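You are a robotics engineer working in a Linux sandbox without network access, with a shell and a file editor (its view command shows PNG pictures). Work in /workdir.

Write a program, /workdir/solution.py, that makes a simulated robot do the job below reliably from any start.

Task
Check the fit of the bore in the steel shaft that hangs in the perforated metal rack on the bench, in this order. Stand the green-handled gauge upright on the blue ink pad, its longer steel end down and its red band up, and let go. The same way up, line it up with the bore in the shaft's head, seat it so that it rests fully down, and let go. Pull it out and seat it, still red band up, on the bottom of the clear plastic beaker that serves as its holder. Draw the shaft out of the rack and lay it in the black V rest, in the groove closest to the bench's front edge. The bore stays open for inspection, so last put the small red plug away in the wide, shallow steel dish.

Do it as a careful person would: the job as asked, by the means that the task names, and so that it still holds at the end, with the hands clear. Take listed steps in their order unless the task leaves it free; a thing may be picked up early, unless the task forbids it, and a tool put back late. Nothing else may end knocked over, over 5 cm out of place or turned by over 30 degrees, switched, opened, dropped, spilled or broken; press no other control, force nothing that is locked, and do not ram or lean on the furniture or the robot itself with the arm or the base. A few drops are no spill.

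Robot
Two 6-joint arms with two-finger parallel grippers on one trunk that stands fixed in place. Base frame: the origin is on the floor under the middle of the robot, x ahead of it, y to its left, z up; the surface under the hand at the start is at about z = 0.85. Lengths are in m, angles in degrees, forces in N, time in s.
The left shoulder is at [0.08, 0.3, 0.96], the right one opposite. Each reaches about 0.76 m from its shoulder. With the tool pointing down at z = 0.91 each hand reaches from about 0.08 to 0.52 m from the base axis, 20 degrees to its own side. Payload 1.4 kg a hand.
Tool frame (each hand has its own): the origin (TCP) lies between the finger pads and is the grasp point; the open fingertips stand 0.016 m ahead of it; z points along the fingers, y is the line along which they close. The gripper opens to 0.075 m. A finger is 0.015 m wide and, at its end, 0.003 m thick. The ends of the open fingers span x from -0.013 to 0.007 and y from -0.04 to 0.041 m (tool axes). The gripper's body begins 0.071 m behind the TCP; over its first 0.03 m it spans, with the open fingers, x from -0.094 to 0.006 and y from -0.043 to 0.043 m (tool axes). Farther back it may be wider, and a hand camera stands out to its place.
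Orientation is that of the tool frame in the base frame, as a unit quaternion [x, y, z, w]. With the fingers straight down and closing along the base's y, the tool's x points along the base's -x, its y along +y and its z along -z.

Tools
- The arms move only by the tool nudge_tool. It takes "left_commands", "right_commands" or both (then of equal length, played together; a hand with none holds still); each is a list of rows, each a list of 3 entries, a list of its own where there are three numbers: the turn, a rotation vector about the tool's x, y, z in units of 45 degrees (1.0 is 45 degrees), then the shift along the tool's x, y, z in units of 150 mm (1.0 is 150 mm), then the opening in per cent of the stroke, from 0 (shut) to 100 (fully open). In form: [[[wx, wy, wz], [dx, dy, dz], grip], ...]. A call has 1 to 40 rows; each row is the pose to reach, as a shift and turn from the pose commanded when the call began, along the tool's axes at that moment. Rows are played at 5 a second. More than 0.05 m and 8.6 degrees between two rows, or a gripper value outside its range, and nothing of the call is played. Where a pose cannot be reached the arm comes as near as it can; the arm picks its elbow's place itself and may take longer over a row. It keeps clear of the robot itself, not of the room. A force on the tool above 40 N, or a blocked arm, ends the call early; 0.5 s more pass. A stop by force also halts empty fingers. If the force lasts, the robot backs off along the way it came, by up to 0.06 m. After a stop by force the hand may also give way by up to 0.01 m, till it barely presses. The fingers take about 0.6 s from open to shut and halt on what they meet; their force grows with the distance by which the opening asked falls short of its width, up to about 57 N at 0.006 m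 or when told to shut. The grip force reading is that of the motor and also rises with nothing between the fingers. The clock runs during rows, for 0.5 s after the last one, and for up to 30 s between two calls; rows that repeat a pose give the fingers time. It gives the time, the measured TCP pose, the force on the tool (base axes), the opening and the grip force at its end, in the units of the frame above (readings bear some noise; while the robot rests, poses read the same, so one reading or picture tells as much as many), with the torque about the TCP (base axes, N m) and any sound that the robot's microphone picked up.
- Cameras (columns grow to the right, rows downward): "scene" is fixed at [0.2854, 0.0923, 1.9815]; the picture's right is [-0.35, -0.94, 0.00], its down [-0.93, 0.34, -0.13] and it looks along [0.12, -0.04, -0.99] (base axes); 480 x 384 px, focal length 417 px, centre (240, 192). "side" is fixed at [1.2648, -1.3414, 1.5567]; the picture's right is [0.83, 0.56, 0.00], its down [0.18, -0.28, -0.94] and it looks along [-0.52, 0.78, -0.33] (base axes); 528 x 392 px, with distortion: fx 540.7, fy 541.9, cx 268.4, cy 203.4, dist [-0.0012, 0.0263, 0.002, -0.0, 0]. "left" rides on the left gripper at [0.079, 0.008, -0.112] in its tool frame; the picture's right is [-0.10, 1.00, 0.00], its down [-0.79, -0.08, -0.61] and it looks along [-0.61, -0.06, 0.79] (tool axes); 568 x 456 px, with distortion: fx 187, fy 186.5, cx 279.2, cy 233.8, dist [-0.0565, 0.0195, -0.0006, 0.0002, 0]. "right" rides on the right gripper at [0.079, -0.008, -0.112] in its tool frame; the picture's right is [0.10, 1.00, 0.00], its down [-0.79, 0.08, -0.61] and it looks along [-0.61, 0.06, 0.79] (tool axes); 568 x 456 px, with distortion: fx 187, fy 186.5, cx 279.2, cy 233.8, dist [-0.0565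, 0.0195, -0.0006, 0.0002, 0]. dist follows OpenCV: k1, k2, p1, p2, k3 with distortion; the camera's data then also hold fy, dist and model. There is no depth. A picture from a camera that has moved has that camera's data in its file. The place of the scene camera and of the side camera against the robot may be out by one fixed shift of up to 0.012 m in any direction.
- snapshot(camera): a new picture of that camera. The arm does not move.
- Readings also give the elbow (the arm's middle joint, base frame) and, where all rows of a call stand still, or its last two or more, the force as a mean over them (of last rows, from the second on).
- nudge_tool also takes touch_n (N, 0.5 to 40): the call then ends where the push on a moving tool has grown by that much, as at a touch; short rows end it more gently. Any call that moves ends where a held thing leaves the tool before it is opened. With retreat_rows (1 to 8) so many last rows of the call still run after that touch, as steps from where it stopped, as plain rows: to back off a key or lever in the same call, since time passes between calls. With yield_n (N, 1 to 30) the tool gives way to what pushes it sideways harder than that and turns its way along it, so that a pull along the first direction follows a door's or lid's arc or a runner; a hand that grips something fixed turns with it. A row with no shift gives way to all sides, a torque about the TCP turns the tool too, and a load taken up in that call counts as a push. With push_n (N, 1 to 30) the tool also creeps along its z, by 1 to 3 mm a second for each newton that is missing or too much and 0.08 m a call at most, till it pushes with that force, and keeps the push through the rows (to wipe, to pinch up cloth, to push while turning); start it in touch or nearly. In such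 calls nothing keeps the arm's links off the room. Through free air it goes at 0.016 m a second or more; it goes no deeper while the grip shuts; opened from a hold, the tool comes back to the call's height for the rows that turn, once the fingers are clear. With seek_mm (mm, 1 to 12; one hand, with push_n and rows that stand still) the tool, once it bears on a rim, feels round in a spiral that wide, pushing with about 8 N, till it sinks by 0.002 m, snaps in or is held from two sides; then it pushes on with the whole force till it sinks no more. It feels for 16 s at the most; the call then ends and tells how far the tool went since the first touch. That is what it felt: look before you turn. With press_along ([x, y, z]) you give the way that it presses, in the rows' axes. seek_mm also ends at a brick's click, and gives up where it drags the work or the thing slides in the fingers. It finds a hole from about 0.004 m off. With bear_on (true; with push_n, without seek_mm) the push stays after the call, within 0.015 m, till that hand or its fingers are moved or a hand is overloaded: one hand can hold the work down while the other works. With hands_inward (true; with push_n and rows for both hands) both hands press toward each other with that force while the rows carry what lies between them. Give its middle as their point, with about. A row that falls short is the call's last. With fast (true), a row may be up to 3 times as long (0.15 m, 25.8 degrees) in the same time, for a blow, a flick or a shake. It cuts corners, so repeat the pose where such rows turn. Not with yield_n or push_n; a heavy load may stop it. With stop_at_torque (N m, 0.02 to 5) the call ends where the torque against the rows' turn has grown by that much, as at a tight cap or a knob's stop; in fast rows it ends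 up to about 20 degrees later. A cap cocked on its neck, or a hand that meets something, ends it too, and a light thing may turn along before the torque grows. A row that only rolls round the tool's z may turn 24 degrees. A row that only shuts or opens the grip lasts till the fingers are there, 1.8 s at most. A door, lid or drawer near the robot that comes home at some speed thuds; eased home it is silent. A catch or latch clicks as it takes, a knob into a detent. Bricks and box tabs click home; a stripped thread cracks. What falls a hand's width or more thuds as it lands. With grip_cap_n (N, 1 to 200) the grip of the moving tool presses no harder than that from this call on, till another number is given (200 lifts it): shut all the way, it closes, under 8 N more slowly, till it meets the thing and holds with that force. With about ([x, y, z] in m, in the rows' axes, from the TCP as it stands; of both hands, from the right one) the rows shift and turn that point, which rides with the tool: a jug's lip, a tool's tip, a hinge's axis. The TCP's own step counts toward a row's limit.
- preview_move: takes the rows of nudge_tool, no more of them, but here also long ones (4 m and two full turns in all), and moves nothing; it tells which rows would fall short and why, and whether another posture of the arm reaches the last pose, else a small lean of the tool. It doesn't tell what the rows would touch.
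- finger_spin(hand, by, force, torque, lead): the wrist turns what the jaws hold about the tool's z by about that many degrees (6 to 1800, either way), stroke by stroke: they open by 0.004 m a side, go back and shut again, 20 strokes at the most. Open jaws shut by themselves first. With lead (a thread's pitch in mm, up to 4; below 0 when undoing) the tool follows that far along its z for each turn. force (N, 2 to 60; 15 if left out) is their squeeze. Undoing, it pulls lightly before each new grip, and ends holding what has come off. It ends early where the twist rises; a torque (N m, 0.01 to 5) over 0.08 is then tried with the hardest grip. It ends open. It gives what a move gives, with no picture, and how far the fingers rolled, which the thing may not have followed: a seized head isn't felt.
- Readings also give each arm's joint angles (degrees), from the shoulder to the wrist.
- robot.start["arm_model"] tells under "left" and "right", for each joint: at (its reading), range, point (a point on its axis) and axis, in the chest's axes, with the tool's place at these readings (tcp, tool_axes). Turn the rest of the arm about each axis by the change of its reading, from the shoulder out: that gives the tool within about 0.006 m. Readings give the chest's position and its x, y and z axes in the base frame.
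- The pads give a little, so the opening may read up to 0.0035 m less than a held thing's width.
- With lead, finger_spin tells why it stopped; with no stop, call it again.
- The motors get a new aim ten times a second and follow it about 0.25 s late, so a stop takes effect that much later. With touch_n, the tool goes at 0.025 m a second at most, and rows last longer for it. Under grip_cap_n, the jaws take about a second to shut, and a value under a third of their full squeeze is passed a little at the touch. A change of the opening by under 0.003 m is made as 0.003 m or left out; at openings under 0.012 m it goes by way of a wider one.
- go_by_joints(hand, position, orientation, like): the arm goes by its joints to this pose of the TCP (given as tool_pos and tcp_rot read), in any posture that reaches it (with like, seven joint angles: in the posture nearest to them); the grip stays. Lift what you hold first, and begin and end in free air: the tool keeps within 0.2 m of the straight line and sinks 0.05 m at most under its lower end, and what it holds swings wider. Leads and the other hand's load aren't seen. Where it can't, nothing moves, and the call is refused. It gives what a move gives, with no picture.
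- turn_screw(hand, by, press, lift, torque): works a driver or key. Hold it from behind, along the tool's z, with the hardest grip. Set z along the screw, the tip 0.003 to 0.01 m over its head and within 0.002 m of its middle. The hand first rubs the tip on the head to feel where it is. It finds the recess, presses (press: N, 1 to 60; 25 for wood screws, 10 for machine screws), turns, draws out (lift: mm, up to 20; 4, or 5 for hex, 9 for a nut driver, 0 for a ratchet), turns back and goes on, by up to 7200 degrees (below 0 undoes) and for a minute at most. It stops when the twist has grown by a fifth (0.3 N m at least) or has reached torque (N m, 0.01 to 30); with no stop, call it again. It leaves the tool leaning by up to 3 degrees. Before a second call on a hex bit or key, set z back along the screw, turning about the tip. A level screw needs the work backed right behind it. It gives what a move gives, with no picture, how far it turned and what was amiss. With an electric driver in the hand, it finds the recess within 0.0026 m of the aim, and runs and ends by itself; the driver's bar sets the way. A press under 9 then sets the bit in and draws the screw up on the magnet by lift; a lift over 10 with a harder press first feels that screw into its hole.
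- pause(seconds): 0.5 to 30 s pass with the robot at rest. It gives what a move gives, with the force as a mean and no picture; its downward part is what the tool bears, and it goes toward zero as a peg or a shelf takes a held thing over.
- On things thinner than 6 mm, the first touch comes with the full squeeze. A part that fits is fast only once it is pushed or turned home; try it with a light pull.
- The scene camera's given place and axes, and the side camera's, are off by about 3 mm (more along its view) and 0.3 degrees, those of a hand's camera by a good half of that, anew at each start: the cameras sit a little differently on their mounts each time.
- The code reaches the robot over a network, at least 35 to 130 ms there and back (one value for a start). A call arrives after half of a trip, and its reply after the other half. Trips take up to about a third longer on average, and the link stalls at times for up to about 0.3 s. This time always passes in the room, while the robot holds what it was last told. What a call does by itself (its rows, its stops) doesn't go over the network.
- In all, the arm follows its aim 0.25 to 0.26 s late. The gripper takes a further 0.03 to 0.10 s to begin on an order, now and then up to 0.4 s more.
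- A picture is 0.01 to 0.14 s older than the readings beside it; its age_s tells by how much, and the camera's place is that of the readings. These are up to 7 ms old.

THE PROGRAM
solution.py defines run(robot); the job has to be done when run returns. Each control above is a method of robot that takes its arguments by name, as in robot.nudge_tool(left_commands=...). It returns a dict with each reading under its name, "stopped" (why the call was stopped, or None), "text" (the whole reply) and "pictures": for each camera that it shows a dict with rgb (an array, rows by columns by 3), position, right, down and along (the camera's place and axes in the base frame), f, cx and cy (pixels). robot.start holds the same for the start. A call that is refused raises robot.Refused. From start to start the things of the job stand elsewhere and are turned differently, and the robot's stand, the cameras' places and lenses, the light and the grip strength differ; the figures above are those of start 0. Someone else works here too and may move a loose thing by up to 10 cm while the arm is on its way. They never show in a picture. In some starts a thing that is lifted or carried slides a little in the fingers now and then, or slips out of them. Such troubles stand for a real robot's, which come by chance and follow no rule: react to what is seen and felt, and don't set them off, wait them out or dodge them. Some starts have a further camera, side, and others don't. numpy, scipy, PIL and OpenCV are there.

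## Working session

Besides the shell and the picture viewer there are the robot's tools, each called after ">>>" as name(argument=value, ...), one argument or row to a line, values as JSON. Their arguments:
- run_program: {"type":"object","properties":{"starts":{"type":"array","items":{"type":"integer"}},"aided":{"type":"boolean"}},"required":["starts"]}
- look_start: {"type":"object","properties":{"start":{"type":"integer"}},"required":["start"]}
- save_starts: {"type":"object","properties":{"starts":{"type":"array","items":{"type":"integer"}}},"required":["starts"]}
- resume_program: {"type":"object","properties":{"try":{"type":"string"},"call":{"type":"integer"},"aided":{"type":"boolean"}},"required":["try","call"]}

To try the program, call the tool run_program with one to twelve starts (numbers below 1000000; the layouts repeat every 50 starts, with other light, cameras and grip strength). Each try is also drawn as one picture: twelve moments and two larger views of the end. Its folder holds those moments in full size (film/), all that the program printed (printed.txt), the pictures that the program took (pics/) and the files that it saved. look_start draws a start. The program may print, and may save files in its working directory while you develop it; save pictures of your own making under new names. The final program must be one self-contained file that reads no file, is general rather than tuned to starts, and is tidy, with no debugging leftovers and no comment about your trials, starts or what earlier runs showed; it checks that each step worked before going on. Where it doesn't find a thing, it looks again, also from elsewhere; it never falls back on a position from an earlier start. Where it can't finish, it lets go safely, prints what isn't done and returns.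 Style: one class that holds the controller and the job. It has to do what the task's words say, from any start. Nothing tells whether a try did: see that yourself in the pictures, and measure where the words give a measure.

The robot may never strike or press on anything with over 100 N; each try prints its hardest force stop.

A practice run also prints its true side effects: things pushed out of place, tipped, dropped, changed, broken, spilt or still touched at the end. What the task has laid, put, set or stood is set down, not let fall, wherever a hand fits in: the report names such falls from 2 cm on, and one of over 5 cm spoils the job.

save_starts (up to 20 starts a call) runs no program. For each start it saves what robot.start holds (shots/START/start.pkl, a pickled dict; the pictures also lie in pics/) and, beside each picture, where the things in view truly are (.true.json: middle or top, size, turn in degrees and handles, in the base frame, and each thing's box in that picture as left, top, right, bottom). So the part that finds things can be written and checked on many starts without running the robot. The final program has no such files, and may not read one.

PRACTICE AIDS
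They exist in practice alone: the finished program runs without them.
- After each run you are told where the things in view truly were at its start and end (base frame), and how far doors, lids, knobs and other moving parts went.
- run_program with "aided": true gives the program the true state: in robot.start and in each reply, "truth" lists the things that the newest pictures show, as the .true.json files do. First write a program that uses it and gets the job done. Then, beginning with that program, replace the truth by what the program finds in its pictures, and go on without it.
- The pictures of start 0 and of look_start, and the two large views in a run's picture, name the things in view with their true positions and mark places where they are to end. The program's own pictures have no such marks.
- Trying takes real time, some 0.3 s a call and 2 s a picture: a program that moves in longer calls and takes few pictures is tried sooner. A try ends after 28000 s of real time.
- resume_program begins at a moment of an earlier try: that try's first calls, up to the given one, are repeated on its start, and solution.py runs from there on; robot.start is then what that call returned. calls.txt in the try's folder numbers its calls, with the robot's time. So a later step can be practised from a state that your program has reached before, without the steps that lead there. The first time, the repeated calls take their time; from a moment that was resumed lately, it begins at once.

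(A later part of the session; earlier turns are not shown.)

```bash
cd /workdir; wc -l src/*.py; cat src/a_geometry.py src/b_things.py
```

```text
  223 src/a_geometry.py
  153 src/b_things.py
  361 src/c_vision.py
  321 src/d_motion.py
  171 src/e_survey.py
  124 src/f_plan.py
  289 src/g_job.py
 1642 total
"""Plug-gauge check of a shaft's bore with a two-armed robot.

The rack's grid of holes serves as the measuring frame: the fixed camera and both arms are
calibrated on it, things are found by fitting their outlines to the pictures, and grips and
paths are chosen by testing reach and clearance.  Poses are 4 x 4 matrices in metres; a
thing's frame has its origin in the middle of its foot and z along its axis.
"""
import heapq
import itertools
from types import SimpleNamespace as Record

import cv2
import numpy as np
from scipy.optimize import least_squares
from scipy.spatial.transform import Rotation

DEG = np.pi / 180
HANDS = {"left": 1, "right": -1}
OTHER = {"left": "right", "right": "left"}

# The arm: link offsets, joint ranges, and how far each joint trails its command.
SHOULDER, UPPER_ARM, FOREARM, WRIST = 0.02, 0.264, (-0.06, 0.0, 0.245), 0.074
TOOL = (0.044, 0.0, 0.1663)
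ELBOW_STRAIGHT = np.arctan2(-FOREARM[0], FOREARM[2])
JOINT_LOW = np.array([-110, -70, 22, -88, -88, -118]) * DEG
JOINT_HIGH = np.array([110, 118, 165, 88, 88, 118]) * DEG
JOINT_DRAG = np.array([0.2, 0.55, 0.35, 0.35, 0.2, 0.2]) * DEG
JOINT_STIFFNESS = np.array([80.0, 80.0, 80.0, 10.0, 10.0, 10.0])
LOAD_DRAG = np.array([0.0, 0.15, 0.18, 0.07, 0.07, 0.07])
LIGHT_LOAD = 5.0
STROKE, EMPTY_GAP = 0.075, 0.004

# An arm's errors: six joint zeros, the shift of its foot, the turn and shift of its camera.
ERROR_MEAN = np.r_[np.array([0, 0.5, 0, 1.5, 0, 0]) * DEG, np.zeros(9)]
ERROR_SPREAD = np.r_[np.array([0.6, 0.6, 0.7, 3, 2.5, 4]) * DEG, 0.012, 0.012, 0.004,
                     [0.15 * DEG] * 3, [0.0015] * 3]
SCENE_SPREAD = np.r_[[0.3 * DEG] * 3, [0.006] * 3]
SPREAD_UNITS = np.r_[[DEG] * 3, [0.001] * 3]
SIGHTING_SPREAD = np.r_[[0.25 * DEG] * 3, [0.001] * 3]

# Where a hand stops to calibrate: reach, height, then swing, yaw, pitch and roll in degrees.
CALIBRATION_STOPS = [(0.52, 1.14, 12, -35, 30, -60), (0.58, 1.12, 0, 0, 20, 0),
                     (0.47, 1.13, -12, 25, 42, 60), (0.32, 1.08, 20, -45, 52, 0)]

# Where a thing may change hands, and what that costs against an awkward grip.
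HANDOVER_POINTS = [(0.44, 0.0, 1.1), (0.42, 0.1, 1.08), (0.42, -0.1, 1.08), (0.38, 0.0, 1.04)]
HANDOVER_COST = 2.5

# What the gripper hides from its camera: a finger's corners and the edge of the body.
FINGER_HULL = np.array([(0.009, -0.002, 0.018), (0.009, 0.005, 0.018), (-0.012, -0.002, 0.018),
                        (0.009, -0.002, -0.075), (0.009, 0.024, -0.075),
                        (-0.09, -0.002, -0.071), (-0.09, 0.024, -0.071)])
BODY_EDGE = (0.006, 0.0, -0.064)

# Balls (x, y, z, radius) that cover a finger, from its inner face outward, and the hand.
FINGER_BALLS = np.array(
    [(x, r * 0.7, z, r) for z, r, xs in [(0.0135, 0.0025, (0.004, -0.007)),
                                         (0.000, 0.004, (0.003, -0.011)),
                                         (-0.016, 0.006, (0.001, -0.021)),
                                         (-0.036, 0.009, (-0.002, -0.020, -0.038)),
                                         (-0.062, 0.016, (-0.008, -0.036, -0.064))] for x in xs])
HAND_BALLS = np.array(
    [(x, y, -0.084, 0.018) for x in (-0.012, -0.044, -0.077) for y in (-0.03, 0.03)]
    + [(-0.044, 0, -0.118, 0.036), (-0.044, 0, -0.166, 0.04), (0.086, 0, -0.123, 0.022)]
    + [(x, 0, -0.127, 0.011) for x in (0.01, 0.032, 0.054)])


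def shift(offset):
    """Poses that shift by the given vectors."""
    offset = np.asarray(offset, float)
    pose = np.tile(np.eye(4), offset.shape[:-1] + (1, 1))
    pose[..., :3, 3] = offset
    return pose


def turn(axis, angle):
    """Poses that turn about the axis "x", "y" or "z"."""
    angle = np.asarray(angle, float)
    i, j = {"x": (1, 2), "y": (2, 0), "z": (0, 1)}[axis]
    pose = np.tile(np.eye(4), angle.shape + (1, 1))
    pose[..., i, i] = pose[..., j, j] = np.cos(angle)
    pose[..., j, i] = np.sin(angle)
    pose[..., i, j] = -np.sin(angle)
    return pose


def twist(six):
    """Poses from a rotation vector followed by a shift."""
    six = np.asarray(six, float)
    pose = shift(six[..., 3:])
    turns = Rotation.from_rotvec(six[..., :3].reshape(-1, 3)).as_matrix()
    pose[..., :3, :3] = turns.reshape(six.shape[:-1] + (3, 3))
    return pose


def untwist(pose):
    """The rotation vectors and shifts of poses."""
    turns = Rotation.from_matrix(pose[..., :3, :3].reshape(-1, 3, 3)).as_rotvec()
    return np.concatenate([turns.reshape(pose.shape[:-2] + (3,)), pose[..., :3, 3]], -1)


def inverse(pose):
    return np.linalg.inv(pose)


def place(pose):
    return pose[..., :3, 3]


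def axis_of(pose):
    return pose[..., :3, 2]


def carry(pose, points):
    """Points (..., n, 3) given in the frames of poses (..., 4, 4), in the outer frame."""
    return points @ np.swapaxes(pose[..., :3, :3], -1, -2) + pose[..., None, :3, 3]


def length(vector):
    return np.linalg.norm(vector, axis=-1)


def lift(height):
    return shift(np.multiply.outer(height, [0, 0, 1.0]))


def aim(point, yaw, pitch, roll=0.0):
    """A tool pose: pitch counts downward from level, and at roll 0 the camera hangs below."""
    return shift(point) @ turn("z", yaw) @ turn("y", np.pi / 2 + pitch) @ turn("z", roll)


def between(first, last, count):
    """Poses along the straight way from first to last, without the first."""
    return first @ twist(np.outer(np.arange(1, count + 1) / count, untwist(inverse(first) @ last)))


def combinations(*ranges):
    return [grid.ravel() for grid in np.meshgrid(*ranges, indexing="ij")]


def links(joints):
    """The frames of the six joints and of the tool, from the arm's foot."""
    frames = [turn("z", joints[..., 0])]
    offsets = [(SHOULDER, 0, 0), (0, 0, UPPER_ARM), FOREARM, (0, 0, WRIST), (0, 0, 0)]
    for index, (offset, axis) in enumerate(zip(offsets, "yyyxz"), 1):
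        frames.append(frames[-1] @ shift(offset) @ turn(axis, joints[..., index]))
    return frames + [frames[-1] @ shift(TOOL)]


def solve_joints(pose):
    """The joint angles for tool poses from the arm's foot; out of reach, the elbow overextends."""
    wrist = place(pose) - pose[..., :3, :3] @ TOOL
    swing = np.arctan2(wrist[..., 1], wrist[..., 0])
    rest = turn("z", -swing) @ pose
    dip = np.arctan2(-rest[..., 2, 2], rest[..., 0, 2]) + np.pi / 2
    out = np.hypot(wrist[..., 0], wrist[..., 1]) - SHOULDER - WRIST * np.sin(dip)
    up = wrist[..., 2] - WRIST * np.cos(dip)
    fore = length(FOREARM)
    cosine = (out ** 2 + up ** 2 - UPPER_ARM ** 2 - fore ** 2) / (2 * UPPER_ARM * fore)
    bend = np.arccos(np.clip(cosine, -1, 1))
    lean = np.arctan2(out, up) - np.arctan2(fore * np.sin(bend), UPPER_ARM + fore * np.cos(bend))
    elbow = ELBOW_STRAIGHT + bend - np.sqrt(2 * np.maximum(cosine - 1, 0))
    return np.stack([swing, lean, elbow, dip - lean - elbow,
                     -np.arcsin(np.clip(rest[..., 1, 2], -1, 1)),
                     np.arctan2(rest[..., 1, 0], rest[..., 1, 1])], -1)


def within_range(joints):
    """Joint angles kept to their ranges; the elbow may be asked to stretch a little farther."""
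    return np.clip(joints, JOINT_LOW - 6 * DEG * (np.arange(6) == 2), JOINT_HIGH)


def slack(joints):
    """How far joints stay inside their ranges; near full reach, a degree stands for 2 mm."""
    bend, least = joints[..., 2] - ELBOW_STRAIGHT, JOINT_LOW[2] - ELBOW_STRAIGHT
    room = np.minimum(joints - JOINT_LOW, JOINT_HIGH - joints)
    room[..., 2] = np.minimum(0.56 * (bend * np.abs(bend) - least ** 2), JOINT_HIGH[2] - joints[..., 2])
    return room.min(-1)


def arm_balls(joints, gap, load=None):
    """Centres and radii of the balls that cover an arm, and its load if it has one."""
    frames = links(joints)
    finger = FINGER_BALLS + np.multiply.outer(gap, [[0, 0.5, 0, 0]])
    parts = [(frames[1], [(0, 0, z, 0.045) for z in (0.13, 0.2, UPPER_ARM)]),
             (frames[2], [(FOREARM[0], 0, z, 0.038) for z in (0.05, 0.115, 0.18)]),
             (frames[3], [(0, 0, 0, 0.042), (-0.06, 0, WRIST, 0.04), (-0.05, 0, 0.03, 0.03)]),
             (frames[6], HAND_BALLS)] + ([] if load is None else [(frames[6], load)])
    parts = [(frame, np.asarray(balls)) for frame, balls in parts]
    centres = [carry(frame, balls[..., :3]) for frame, balls
               in parts + [(frames[6], finger), (frames[6], finger * [1, -1, 1, 1])]]
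    radii = [balls[:, 3] for _, balls in parts] + 2 * [FINGER_BALLS[:, 3]]
    return np.concatenate(centres, -2), np.concatenate(radii)


def box(low, high):
    """An obstacle: a box square to the base."""
    low, high = np.array(low), np.array(high)
    return Record(inward=shift(-(low + high) / 2), half=(high - low) / 2, ring=None)


def tube(pose, radius, bottom, top, hollow=None):
    """An obstacle: a cylinder about the z of a pose, hollow out to the given radius."""
    ring = 0.0 if hollow is None else (radius + hollow) / 2
    return Record(inward=inverse(pose @ lift((bottom + top) / 2)), ring=ring,
                  half=np.array([radius - ring, (top - bottom) / 2]))


def distance_to(solid, points):
    """Signed distances of points from an obstacle."""
    local = carry(solid.inward, points.reshape(-1, 3)).T
    if solid.ring is not None:
        local = np.stack([np.hypot(local[0], local[1]) - solid.ring, local[2]])
    beyond = np.abs(local) - solid.half[:, None]
    outside = np.sqrt((np.maximum(beyond, 0) ** 2).sum(0))
    return (outside + np.minimum(beyond.max(0), 0)).reshape(points.shape[:-1])


def apart(points, centres, radii):
    """The distances of points from the nearest of some balls."""
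    squares = ((points ** 2).sum(-1)[..., None] + (centres ** 2).sum(-1)[..., None, :]
               - 2 * points @ np.swapaxes(centres, -1, -2))
    return (np.sqrt(np.maximum(squares, 0)) - radii).min(-1)


# The bench and the rack.
BENCH, RACK_SHELF, RACK_TOP = 0.85, 0.8803, 0.990
RACK_GRID, HOLE_PITCH, RACK_MARGIN = (4, 6), (0.084, 0.0794), np.array([0.0557, 0.0596, 0.0])
HOLE_RADIUS, SLOT_HALF = 0.02175, 0.0136

# Round things, section by section: (bottom, top, radius at the bottom, radius at the top).
SHAPES = {
    "gauge": [(0.0, 0.0015, 0.012, 0.0137), (0.0015, 0.029, 0.0137, 0.0137),
              (0.029, 0.039, 0.0055, 0.0055), (0.039, 0.116, 0.0098, 0.0098),
              (0.116, 0.1235, 0.0065, 0.0065), (0.1235, 0.137, 0.0137, 0.0137)],
    "shaft": [(0.0, 0.027, 0.005, 0.005), (0.027, 0.050, 0.012, 0.012),
              (0.050, 0.082, 0.009, 0.009), (0.082, 0.125, 0.016, 0.016),
              (0.125, 0.132, 0.0195, 0.0195), (0.132, 0.137, 0.0235, 0.0235),
              (0.137, 0.177, 0.0215, 0.0215), (0.177, 0.1795, 0.0215, 0.0195)],
    "plug": [(0.0, 0.017, 0.013, 0.013), (0.017, 0.020, 0.017, 0.017),
             (0.020, 0.034, 0.006, 0.006)],
    "beaker": [(0.001, 0.084, 0.027, 0.032)],
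    "dish": [(0.0, 0.040, 0.066, 0.0725)],
}

# How things can rest on a level surface, about the point under their middle.
POSTURES = {"gauge": [lift(0.0137) @ turn("y", -90 * DEG) @ lift(-0.0685),
                      turn("y", 180 * DEG) @ lift(-0.137), np.eye(4)],
            "shaft": [lift(0.0188) @ turn("y", -83.7 * DEG) @ lift(-0.09)],
            "plug": [lift(0.0166) @ turn("y", -77 * DEG) @ lift(-0.017), np.eye(4)]}
BORE_MOUTH = [(0.177, 0.014), (0.1795, 0.016)]
PAD_SIZE, PAD_TOP = (0.106, 0.067), 0.014

# The V rest, from the middle of its front groove: each row's y, and its height over the bench.
REST_ROWS, BLOCK_THICKNESS = ((0.054, 0.043), (-0.063, 0.030)), 0.022
GROOVE_PITCH, GROOVE_DEPTH = 0.06, 0.022

# How things look: which sections have which kind of edges, and spots (x, y, z, weight) that
# have a shade or, with a weight below zero, lack it.
OUTLINES = {"gauge": {"green": [3], "all": [0, 1, 2, 5]}, "shaft": {"all": range(8)},
            "plug": {"red": range(3)}, "beaker": {"faint": [0]}, "dish": {"all": [0]}}
SPOTS = {
    "gauge": {"green": [(0, 0, z, 2) for z in (0.05, 0.064, 0.078, 0.092, 0.106)],
              "red": [(0, 0, 0.120, 4)]},
    "plug": {"red": [(x, y, 0.016, 2) for x in (-0.007, 0.007) for y in (-0.007, 0.007)]},
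    "pad": {"blue": [(x, y, PAD_TOP, 2) for x in (-0.038, 0, 0.038) for y in (-0.02, 0.02)]
            + [(x, y, PAD_TOP, -2) for x, y in ((0.07, 0), (-0.07, 0), (0, 0.05), (0, -0.05))]},
    "rest": {"dark": [(x, y, z, w) for x in np.arange(-0.015, 0.14, 0.03) for y, z, w in
                      [(y, height / 2, 2) for y, height in REST_ROWS] + [(-0.004, 0.004, -1)]]},
}

# Where things may be held: the place along the axis, the width there, and a cost.
HOLDS = {"gauge": [(0.055, 0.018, 0.3), (0.07, 0.018, 0.0), (0.085, 0.018, 0.0),
                   (0.1, 0.018, 0.3), (0.1305, 0.0274, 0.6)],
         "shaft": [(0.096, 0.032, 0.4), (0.103, 0.032, 0.2), (0.11, 0.032, 0.0),
                   (0.157, 0.043, 0.5), (0.164, 0.043, 0.7)],
         "plug": [(0.0185, 0.034, 0.0), (0.029, 0.012, 1.5)]}
BACK_OFF = 0.055

# The gauge's way into the bore: its foot's place toward the robot and over the mouth, its lean.
BORE_ENTRY = [(-0.004, 0.008, 7), (-0.004, 0.0, 7), (-0.0035, -0.0005, 7), (0.003, -0.001, 7),
              (0.002, -0.002, 0)]

# What things weigh in newtons, and where along their axis.
WEIGHTS = {"gauge": (2.6, 0.06), "shaft": (9.0, 0.117), "plug": (0.0, 0.015)}

# How well a thing's model has to fit for the thing to count as seen.
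CERTAINTY = {"pad": 0.35, "beaker": 0.27, "dish": 0.3, "rest": 0.3, "shaft": 0.24, "gauge": 0.3,
             "plug": 0.4}
WORK_AREA = np.array([(0.3, -0.65), (0.8, 0.55)])

# Where things rest: what bears them, their pose on it, how far they may be off it, how far
# they rise to come clear, and how much wider than the thing the fingers open there.
SEATS = {
    "bench": Record(bearer=None, rise=0.04, spare=0.034),
    "pad": Record(bearer="pad", pose=lift(PAD_TOP), room=0.022, rise=0.03, spare=0.04),
    "bore": Record(bearer="shaft", pose=lift(0.141), room=0.01, rise=0.052, spare=0.04),
    "beaker": Record(bearer="beaker", pose=lift(0.004), room=0.022, rise=0.096, spare=0.04),
    "rest": Record(bearer="rest", pose=shift([0, 0.094, 0.0385]) @ turn("x", np.pi / 2),
                   room=0.02, rise=0.045, spare=0.016),
    "dish": Record(bearer="dish", pose=lift(0.014), room=0.06, rise=0.045, spare=0.02),
}
STEPS = [("gauge", "pad", "stand the gauge on the ink pad"),
         ("gauge", "bore", "seat the gauge in the shaft's bore"),
         ("gauge", "beaker", "seat the gauge in the beaker"),
         ("shaft", "rest", "lay the shaft in the V rest's front groove"),
         ("plug", "dish", "put the plug in the dish")]
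ROUNDS = 12


def middle_of(name, pose):
    """A frame square to the base in the middle of a thing."""
    return shift(place(pose @ lift(SHAPES[name][-1][1] / 2 if name in SHAPES else 0)))


def solids_of(name, pose):
    """The obstacles that stand for a thing."""
    if name == "pad":
        tin = box((-0.056, -0.037, 0), (0.056, 0.037, PAD_TOP + 0.002))
        tin.inward = tin.inward @ inverse(pose)
        return [tin]
    if name == "rest":
        low, high = place(pose) - [0.03, 0.011, 0], place(pose) + [0.15, 0.011, 0]
        return [box(low + [-0.004, -0.09, 0], high + [0, 0.07, 0.004])] + [
            box(low + [0, y, 0], high + [0, y, height]) for y, height in REST_ROWS]
    return [tube(pose, max(radii), bottom, top, min(radii) - 0.003 if len(SHAPES[name]) == 1
                 else None) for bottom, top, *radii in SHAPES[name]]


def balls_of(name, pose):
    """Balls (x, y, z, radius) that cover a thing."""
    balls = np.array([(0, 0, z, radius + 0.002) for bottom, top, radius, _ in SHAPES[name]
                      for z in np.linspace(bottom, top, 3 + int((top - bottom) / 0.02))[1:-1]])
    return np.c_[carry(pose, balls[:, :3]), balls[:, 3]]


def grips_of(name):
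    """Tool poses in a thing's frame at which the fingers meet just the section that they hold."""
    index, lean, short = combinations(range(len(HOLDS[name])), np.arange(-30, 211, 10) * DEG,
                                      (-0.004, 0.0, 0.004, 0.008))
    height, width, cost = np.array(HOLDS[name])[index].T
    poses = (lift(height) @ aim([0, 0, 0], 0, lean) @ shift([0.003, 0, 0]) @ lift(-short))
    good = np.ones(len(poses), bool)
    for bottom, top, radius, _ in SHAPES[name]:
        across, along = combinations(np.linspace(-1, 1, 7), np.linspace(bottom, top, 12))
        chord = np.sqrt(np.maximum(radius ** 2 - width ** 2 / 4, 0))
        points = np.stack(np.broadcast_arrays(np.outer(chord, across), 0, along), -1)
        x, _, z = np.moveaxis(carry(inverse(poses), points), -1, 0)
        on_finger = (z < 0.019) & (x < 0.01) & (x > np.minimum(z, 0) - 0.018)
        good &= ~(on_finger.any(1) & (radius > width / 2 + 0.0015))
    cost = cost + (np.maximum(short, 0) / 0.008) ** 2 + 0.1 * (short >= 0)
    return Record(poses=poses[good], width=width[good], cost=cost[good], height=height[good],
                  lean=lean[good])


def site_at(kind, pose):
    """A place where a thing rests, with the thing's poses on the way out."""
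    seat = SEATS[kind]
    return Record(kind=kind, bearer=seat.bearer, spare=seat.spare, cost=0,
                  path=lift(np.linspace(0, seat.rise, 3)) @ pose)


def air_site(name, point):
    """A place where a thing is held upright in free air."""
    return Record(kind="air", bearer=None, spare=0.04, cost=0,
                  path=(shift(point) @ lift(-SHAPES[name][-1][1] / 2))[None])


def rack_sites(pose, shoulder):
    """Ways to draw the shaft from the rack: up, then leaning more or less toward a shoulder."""
    hole = np.r_[place(pose)[:2], RACK_TOP]
    toward = shift(hole) @ turn("z", np.arctan2(*(shoulder - hole)[1::-1]))
    rises, shares = np.array([0, 0.03, 0.06, 0.09, 0.12, 0.148]), np.array([0, 0, 0.5, 1, 1, 1])
    return [Record(kind="rack", bearer=None, spare=0.04, cost=(lean / 20) ** 2,
                   path=toward @ turn("y", shares * lean * DEG) @ lift(rises) @ inverse(toward)
                   @ pose) for lean in (0, 10, 18, 26)]
```

```bash
cd /workdir; cat src/c_vision.py
```

```text
def new_view(picture):
    """A picture with its camera's pose (x right, y down, z along) and lens."""
    pose = shift(picture["position"])
    axes = np.array([picture["right"], picture["down"], picture["along"]], float).T
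    pose[:3, :3] = Rotation.from_matrix(axes).as_matrix()
    rgb = np.asarray(picture["rgb"], np.uint8)
    return Record(rgb=rgb, pose=pose, free=np.ones(rgb.shape[:2], np.uint8), fields={},
                  focal=np.array([picture["f"], picture.get("fy", picture["f"])]),
                  centre=np.array([picture["cx"], picture["cy"]]) - 0.5,
                  lens=np.array(picture.get("dist", np.zeros(5)), float))


def project(view, points):
    """The pixels of points; those that the lens can't show land far outside the picture."""
    local = ((points - place(view.pose)) @ view.pose[:3, :3]).astype(np.float32)
    depth = np.maximum(local[..., 2], 1e-3)
    x, y = np.clip(local[..., 0] / depth, -4, 4), np.clip(local[..., 1] / depth, -4, 4)
    if view.lens.any():
        k1, k2, p1, p2, k3 = view.lens.tolist()
        r2 = x * x + y * y
        grow = 1 + r2 * (k1 + r2 * (k2 + r2 * k3))
        x, y = (x * grow + 2 * p1 * x * y + p2 * (r2 + 2 * x * x),
                y * grow + 2 * p2 * x * y + p1 * (r2 + 2 * y * y))
    pixels = np.stack([x, y], -1) * view.focal + view.centre
    return np.where(local[..., 2:] > 0.01, np.clip(pixels, -9999, 9999), -9999).astype(np.float32)


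def sample(image, pixels, method=cv2.INTER_LINEAR):
    """The image at pixels (m, n, 2); zero outside it."""
    return np.concatenate([cv2.remap(image, part, None, method)
                           for part in np.array_split(pixels, 1 + len(pixels) // 30000)])


def shade(view, kind):
    """How "red", "green", "blue" or "dark" each pixel is, from 0 to 1, whatever the light."""
    image = np.log(cv2.GaussianBlur(view.rgb.astype(np.float32), (0, 0), 0.6) + 12)
    if kind == "dark":
        grey = image.max(2)
        return np.clip((np.percentile(grey[::4, ::4], 75) - grey - 0.4) / 0.7, 0, 1)
    image -= np.median((image - image.mean(2, keepdims=True))[::4, ::4], axis=(0, 1))
    channel = ["red", "green", "blue"].index(kind)
    return np.clip((image[..., channel] - np.delete(image, channel, 2).mean(2)) / 0.5, 0, 1)


def field(view, kind):
    """A view's shade and edges of one kind: "all" edges, "faint" ones, or those of a shade."""
    if kind not in view.fields:
        if kind in ("all", "faint"):
            image = np.log(view.rgb.astype(np.float32) + 25).mean(2)
        else:
            image = shade(view, kind).astype(np.float32)
        floor = {"all": 0.012, "faint": 0.005}.get(kind, 0.08)
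        smooth = cv2.GaussianBlur(image, (0, 0), 0.8)
        slope = np.dstack([cv2.Sobel(smooth, -1, 1, 0), cv2.Sobel(smooth, -1, 0, 1)]) / 8
        slope *= view.free[..., None]
        gx, gy = slope[..., 0], slope[..., 1]
        power = gx * gx + gy * gy
        weight = power / (cv2.dilate(power, np.ones((3, 3))) + 1e-12) / (power + floor ** 2)
        layers = np.dstack([(gx * gx - gy * gy) * weight, 2 * gx * gy * weight, image * view.free])
        view.fields[kind] = Record(slope=slope, floor=floor, layers={0: layers})
    return view.fields[kind]


def trace(term, poses):
    """A term's pixels, unit normals and weights, with its thing at each of the poses."""
    pixels = project(term.view, carry(poses, term.points))
    weights = term.weights * sample(term.view.free, pixels, cv2.INTER_NEAREST)
    if term.directions is None:
        return pixels, None, weights
    along = project(term.view, carry(poses, term.points + 0.001 * term.directions)) - pixels
    return pixels, along[..., ::-1] * [-1, 1] / (length(along)[..., None] + 1e-6), weights


def agreement(terms, poses, blur, doubt=1.0):
    """How well outlines lie on edges and spots on their shade, from about 0 to 1."""
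    total, count = np.zeros(len(poses)), doubt
    for term in terms:
        layers = field(term.view, term.kind).layers
        if blur not in layers:
            gain = np.sqrt(1 + blur * blur / 1.2)
            layers[blur] = cv2.GaussianBlur(layers[0], (0, 0), blur) * np.float32([gain, gain, 1])
        pixels, normals, weights = trace(term, poses)
        seen = sample(layers[blur], pixels)
        if normals is None:
            match = seen[..., 2]
        else:
            nx, ny = normals[..., 0], normals[..., 1]
            match = seen[..., 0] * (nx * nx - ny * ny) + seen[..., 1] * 2 * nx * ny
        total, count = total + (match * weights).sum(-1), count + np.maximum(weights, 0).sum(-1)
    return total / count


def terms_of(model, views, pose):
    return [term for view in views for term in model(view, pose) if len(term.points)]


def thinned(terms, count):
    """The same terms with about so many outline points in all."""
    step = 1 + sum(len(term.points) for term in terms) // count
    return [term if term.directions is None else Record(
        view=term.view, kind=term.kind, points=term.points[::step],
        directions=term.directions[::step], weights=term.weights[::step] * step) for term in terms]


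def search(terms, moved, spread, blurs, seed):
    """The parameters, about zero within their spread, at which the terms agree best."""
    random, elite, crowd = np.random.default_rng(seed), 24, 500
    trials = spread * random.standard_normal((4 * crowd, len(spread)))
    trials[0] = 0
    doubt = 1 + 0.2 * sum(np.abs(term.weights).sum() for term in terms)
    for blur in np.repeat(blurs, 2):
        merit = (agreement(terms, moved(trials), blur, doubt)
                 - 0.004 * ((trials / spread) ** 2).sum(1))
        best = trials[np.argsort(-merit)[:elite]]
        a, b, c, d = random.integers(0, elite, (4, crowd))
        trials = (best[np.minimum(a, b)] + 0.5 * (best[c] - best[d]) * random.random((crowd, 1))
                  + 0.15 * blur / blurs[0] * spread * random.standard_normal((crowd, len(spread)))
                  * random.random((crowd, 1)))
        trials[:elite] = best
    return best[0]


def nearest_edges(edges, pixels, normals, reach):
    """For points of an outline: how far along the normal an edge lies, and how clear it is."""
    steps = np.arange(-reach, reach + 0.01, 0.5)
    slope = sample(edges.slope, (pixels[:, None] + normals[:, None] * steps[:, None])
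                   .astype(np.float32), cv2.INTER_CUBIC)
    across = np.abs((slope * normals[:, None]).sum(-1))
    inner = across[:, 1:-1]
    peak = ((inner >= across[:, :-2]) & (inner > across[:, 2:])
            & (inner > 0.88 * length(slope)[:, 1:-1]))
    merit = peak * inner / (inner + 2 * edges.floor) * np.exp(-(steps[1:-1] / reach) ** 2)
    index = merit.argmax(1) + 1
    before, top, after = (across[np.arange(len(index)), index + k] for k in (-1, 0, 1))
    fine = 0.25 * np.clip((before - after) / np.minimum(before - 2 * top + after, -1e-9), -2, 2)
    return steps[index] + fine, (merit.max(1) > 0) * top ** 2 / (top ** 2 + edges.floor ** 2)


def refine(terms, moved, found, spread):
    """Draws the outlines onto the nearest edges; the six-sided green handle gets some leeway."""
    terms = [term for term in terms if term.directions is not None]
    for reach in (4, 3, 2.5, 2, 2) if terms else ():
        rows, poses = [], moved(found + np.vstack([0 * spread, np.diag(spread / 100)]))
        for term in terms:
            pixels, normals, weights = trace(term, poses)
            slopes = 100 * ((pixels[1:] - pixels[0]) * normals[0]).sum(-1).T
            leeway = (term.kind == "green") * 0.001 * term.view.focal[0] / length(
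                carry(poses[0], term.points) - place(term.view.pose)).mean()
            misses, clear = nearest_edges(field(term.view, term.kind), pixels[0], normals[0],
                                          reach + leeway)
            rows.append((slopes, misses, clear * weights[0] * (np.abs(slopes).max(1) < 200),
                         np.full(len(misses), 0.25 * reach + 2 * leeway)))
        slopes, misses, weights, scales = map(np.concatenate, zip(*rows))
        step = np.zeros(len(spread))
        for _ in range(4):
            trust = weights / (1 + ((misses - slopes @ step) / scales) ** 2)
            step = np.linalg.solve(slopes.T @ (slopes * trust[:, None]) + np.eye(len(spread)),
                                   slopes.T @ (trust * misses) - found / spread)
        found = found + step * spread
    return found


def fit(model, views, guess, pivot, spread, blurs=(3, 2, 1), seed=0):
    """The pose near a guess at which a model fits the views best, and how well it fits there.

    The spread tells how far the thing may be turned about and shifted along the pivot's axes.
    """
    spread = np.maximum(spread, 1e-6)

    def moved(trials):
        return pivot @ twist(trials) @ inverse(pivot) @ guess

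    found = search(thinned(terms_of(model, views, guess), 300), moved, spread, blurs, seed)
    pose = moved(refine(terms_of(model, views, moved(found)), moved, found, spread))
    return pose, agreement(terms_of(model, views, pose), pose[None], 1, 4.0)[0]


def circles(rings, count):
    """Points and tangents on level circles, each given by its height and radius."""
    angle, (height, radius) = np.arange(count) * 2 * np.pi / count, np.transpose(rings)[..., None]
    cos, sin = np.cos(angle) + 0 * radius, np.sin(angle) + 0 * radius
    return (np.stack([radius * cos, radius * sin, height + 0 * cos], -1).reshape(-1, 3),
            np.stack([-sin, cos, 0 * cos], -1).reshape(-1, 3) * np.repeat(radius, count)[:, None]
            * 2 * np.pi / count)


def strokes(lines, step):
    """Points and steps along straight lines, given as pairs of ends."""
    points, steps = [np.zeros((0, 3))], [np.zeros((0, 3))]
    for first, last in np.reshape(lines, (-1, 2, 3)):
        count = max(1, int(round(length(last - first) / step)))
        points.append(first + np.outer((np.arange(count) + 0.5) / count, last - first))
        steps.append(np.tile((last - first) / count, (count, 1)))
    return np.vstack(points), np.vstack(steps)


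def rectangle(half_x, half_y, height):
    corners = np.array([(1, 1, 1), (-1, 1, 1), (-1, -1, 1), (1, -1, 1)]) * [half_x, half_y, height]
    return np.stack([corners, np.roll(corners, -1, 0)], 1)


def contour(sections, eye):
    """The rims and flanks of round sections, as seen from a point in their frame."""
    rings = [ring for bottom, top, lower, upper in sections
             for ring in ((bottom, lower), (top, upper))]
    flanks = []
    for bottom, top, lower, upper in sections:
        share = (lower + (upper - lower) * (eye[2] - bottom) / (top - bottom)) / length(eye[:2])
        for side in (1, -1) if abs(share) < 1 else ():
            spin = turn("z", np.arctan2(eye[1], eye[0]) + side * np.arccos(share))
            flanks.append(carry(spin, np.array([(lower, 0, bottom), (upper, 0, top)])))
    count = 16 + int(800 * max(radius for _, radius in rings))
    return [np.vstack(part) for part in zip(circles(rings, count), strokes(flanks, 0.003))]


def blocked(view, points, solids, way=1):
    """Whether the line of sight passes through solids before points (way 1) or behind (-1)."""
    rays = place(view.pose) - points
    shares = np.minimum(np.geomspace(0.001, 0.3, 30) / length(rays)[:, None], 1)
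    along = points[:, None] + way * rays[:, None] * shares[..., None]
    return np.any([distance_to(solid, along).min(1) < -0.0003 for solid in solids]
                  + [np.zeros(len(points), bool)], 0)


def term_of(view, pose, kind, points, steps, weights, screens, backdrops=()):
    """What a view can show of an outline (with steps along it) or of spots (steps None).

    Points behind the screens or before the backdrops are left out, and an outline counts by
    its length in the picture.
    """
    points = np.asarray(points, float)
    placed = carry(pose, points)
    pixels = project(view, placed)
    weights = weights * np.ones(len(points))
    if steps is not None:
        weights *= np.minimum(length(project(view, carry(pose, points + steps)) - pixels) / 4, 1.5)
    shown = sample(view.free, pixels[None], cv2.INTER_NEAREST)[0] > 0
    shown[shown] = ~(blocked(view, placed[shown], screens)
                     | blocked(view, placed[shown], backdrops, -1))
    return Record(view=view, kind=kind, points=points[shown], weights=weights[shown],
                  directions=None if steps is None else (steps / length(steps)[:, None])[shown])


def rack_model(holes):
    """The rims of the rack's holes, the slots in its shelf, and its front edges."""
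    low, high = holes.min(0) - RACK_MARGIN, holes.max(0) + RACK_MARGIN
    rim, round_steps = circles([(0, HOLE_RADIUS)], 24)
    slot, square_steps = strokes(rectangle(SLOT_HALF, SLOT_HALF, RACK_SHELF - RACK_TOP), 0.006)
    front, front_steps = strokes([[(low[0], y, z - 0.003) for y in (low[1], high[1])]
                                  for z in (RACK_TOP, RACK_SHELF)], 0.01)
    points = np.vstack([(holes[:, None] + np.vstack([rim, slot])).reshape(-1, 3), front])
    steps = np.vstack([np.tile(np.vstack([round_steps, square_steps]), (len(holes), 1)),
                       front_steps])

    def model(view, pose):
        rays = place(view.pose) - points
        crossing = points + rays * (RACK_TOP - points[:, 2:]) / np.maximum(rays[:, 2:], 1e-3)
        covered = ((crossing > low - 0.003) & (crossing < high + 0.003))[:, :2].all(1)
        shown = np.where(points[:, 2] < RACK_TOP - 0.01, ~covered, rays[:, 2] > 0.015)
        steep = np.minimum(1, 4 * np.abs(rays[:, 2]) / length(rays))
        return [term_of(view, pose, "all", points[shown], steps[shown], steep[shown], [])]
    return model


def thing_model(name, screens):
    """A function that gives the terms of a thing in a view, apart from what the screens hide."""
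    def model(view, pose):
        eye = place(inverse(pose) @ view.pose)
        size = 0.012 * view.focal[0] / length(eye)
        terms = [term_of(view, pose, kind, np.array(spots)[:, :3], None,
                         np.array(spots)[:, 3] * size / 4, screens)
                 for kind, spots in SPOTS.get(name, {}).items()]
        if name == "pad":
            outline = strokes(rectangle(PAD_SIZE[0] / 2, PAD_SIZE[1] / 2, PAD_TOP), 0.005)
            return terms + [term_of(view, pose, "blue", *outline, 1, screens)]
        if name == "rest":
            return terms + [term_of(view, pose, "dark", *strokes(rest_lines(eye), 0.006), 1, screens)]
        if name == "shaft" and eye[2] > BORE_MOUTH[1][0]:
            points, steps = circles(BORE_MOUTH, 32)
            shown = (points[:, :2] @ eye[:2] > 0) == (np.arange(64) >= 32)
            terms.append(term_of(view, pose, "dark", points[shown], steps[shown], 1.5, screens))
        own = solids_of(name, pose) if len(SHAPES[name]) > 1 else []
        for kind, chosen in OUTLINES[name].items():
            backdrops = [own[index] for index in chosen] if kind in ("red", "green") else []
            terms.append(term_of(view, pose, kind, *contour([SHAPES[name][k] for k in chosen], eye),
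                                 1, screens + own, backdrops))
        return terms
    return model


def rest_lines(eye):
    """The outline of the V rest's two rows of blocks: the near foot and the far grooves."""
    lines = []
    for y, height in REST_ROWS:
        near = np.sign(eye[1] - y) * BLOCK_THICKNESS / 2
        lines.append([(-0.029, y + near, 0.004), (2 * GROOVE_PITCH + 0.029, y + near, 0.004)])
        for x, side in zip(*combinations(np.arange(3) * GROOVE_PITCH, (-1, 1))):
            lines.append([(x, y - near, height - GROOVE_DEPTH),
                          (x + side * GROOVE_DEPTH, y - near, height)])
    return lines


def find_rack(view):
    """The middles of the rack's holes as the fixed camera sees them, and how clear they are."""
    step = 0.0025
    xs, ys = np.arange(0.4, 1.25, step), np.arange(-0.6, 0.7, step)
    centres = np.c_[(*combinations(xs, ys), np.full(len(xs) * len(ys), RACK_TOP))]
    rim, steps = circles([(0, HOLE_RADIUS)], 12)
    term = Record(view=view, kind="all", points=rim, directions=steps * 100, weights=1.0)
    shown = sample(view.free, project(view, centres)[:, None], cv2.INTER_NEAREST)[:, 0]
    merit = ((agreement([term], shift(centres), 0.8, 2.0) - 0.15) * shown).reshape(len(xs), -1)
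    grid = np.c_[tuple(combinations(*map(range, RACK_GRID)))] * HOLE_PITCH
    cells = np.rint(grid / step).astype(int)
    rows, columns = merit.shape - cells.max(0)
    total = sum(merit[i:i + rows, j:j + columns] for i, j in cells)
    i, j = np.unravel_index(total.argmax(), total.shape)
    return np.c_[grid + [xs[i], ys[j]], np.full(len(grid), RACK_TOP)], total.max()


def sight_rack(view, holes, pivot, spread):
    """The camera's pose at which the rack fits a view, and how well it fits."""
    model, blurs = rack_model(holes), (5, 3, 2, 1, 0.6)
    motion, _ = max((fit(model, [view], np.eye(4), shift(pivot), spread, blurs, seed)
                     for seed in range(4)), key=lambda found: found[1])
    pose = inverse(motion) @ view.pose
    moved = Record(**{**vars(view), "pose": pose})
    motion, quality = fit(model, [moved], np.eye(4), shift(pivot), spread / 2)
    return inverse(motion) @ pose, quality


def resting(x, y, yaw, posture, level=BENCH):
    """The poses of a thing that rests in a posture with its middle over x, y."""
    return shift(np.stack(np.broadcast_arrays(x, y, level), -1)) @ turn("z", yaw) @ posture


def scour(name, views, posture, level, count=4):
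    """The poses at which a thing most likely rests in a posture on a level."""
    turned = name == "pad" or abs(posture[2, 2]) < 0.5
    step, yaws = (0.01, np.arange(0, 360, 20) * DEG) if turned else (0.005, [0])
    x, y, yaw = combinations(*(np.arange(low, high, step) for low, high in WORK_AREA.T), yaws)
    poses, merit = resting(x, y, yaw, posture, level), 0.0
    if name in SPOTS:
        terms = [Record(kind=kind, points=np.array(spots)[:, :3], directions=None,
                        weights=np.array(spots)[:, 3]) for kind, spots in SPOTS[name].items()]
    else:
        points, steps = contour(SHAPES[name], place(inverse(posture) @ shift([0, 1e-3, 1])))
        chosen = np.abs(steps @ posture[2, :3]) < 0.5 * length(steps)
        chosen = np.flatnonzero(chosen)[::chosen.sum() // 40]
        terms = [Record(kind=next(iter(OUTLINES[name])), points=points[chosen], weights=1.0,
                        directions=(steps / length(steps)[:, None])[chosen])]
    for view in views[:1] if name == "shaft" else views:
        shown = [Record(view=view, **vars(term)) for term in terms]
        merit += np.maximum(agreement(shown, poses, 1.2, 4.0), 0) ** 2
    found = []
    for _ in range(count):
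        best = merit.argmax()
        found.append(poses[best])
        merit[np.hypot(x - x[best], y - y[best]) < 0.02] = 0
    return found
```

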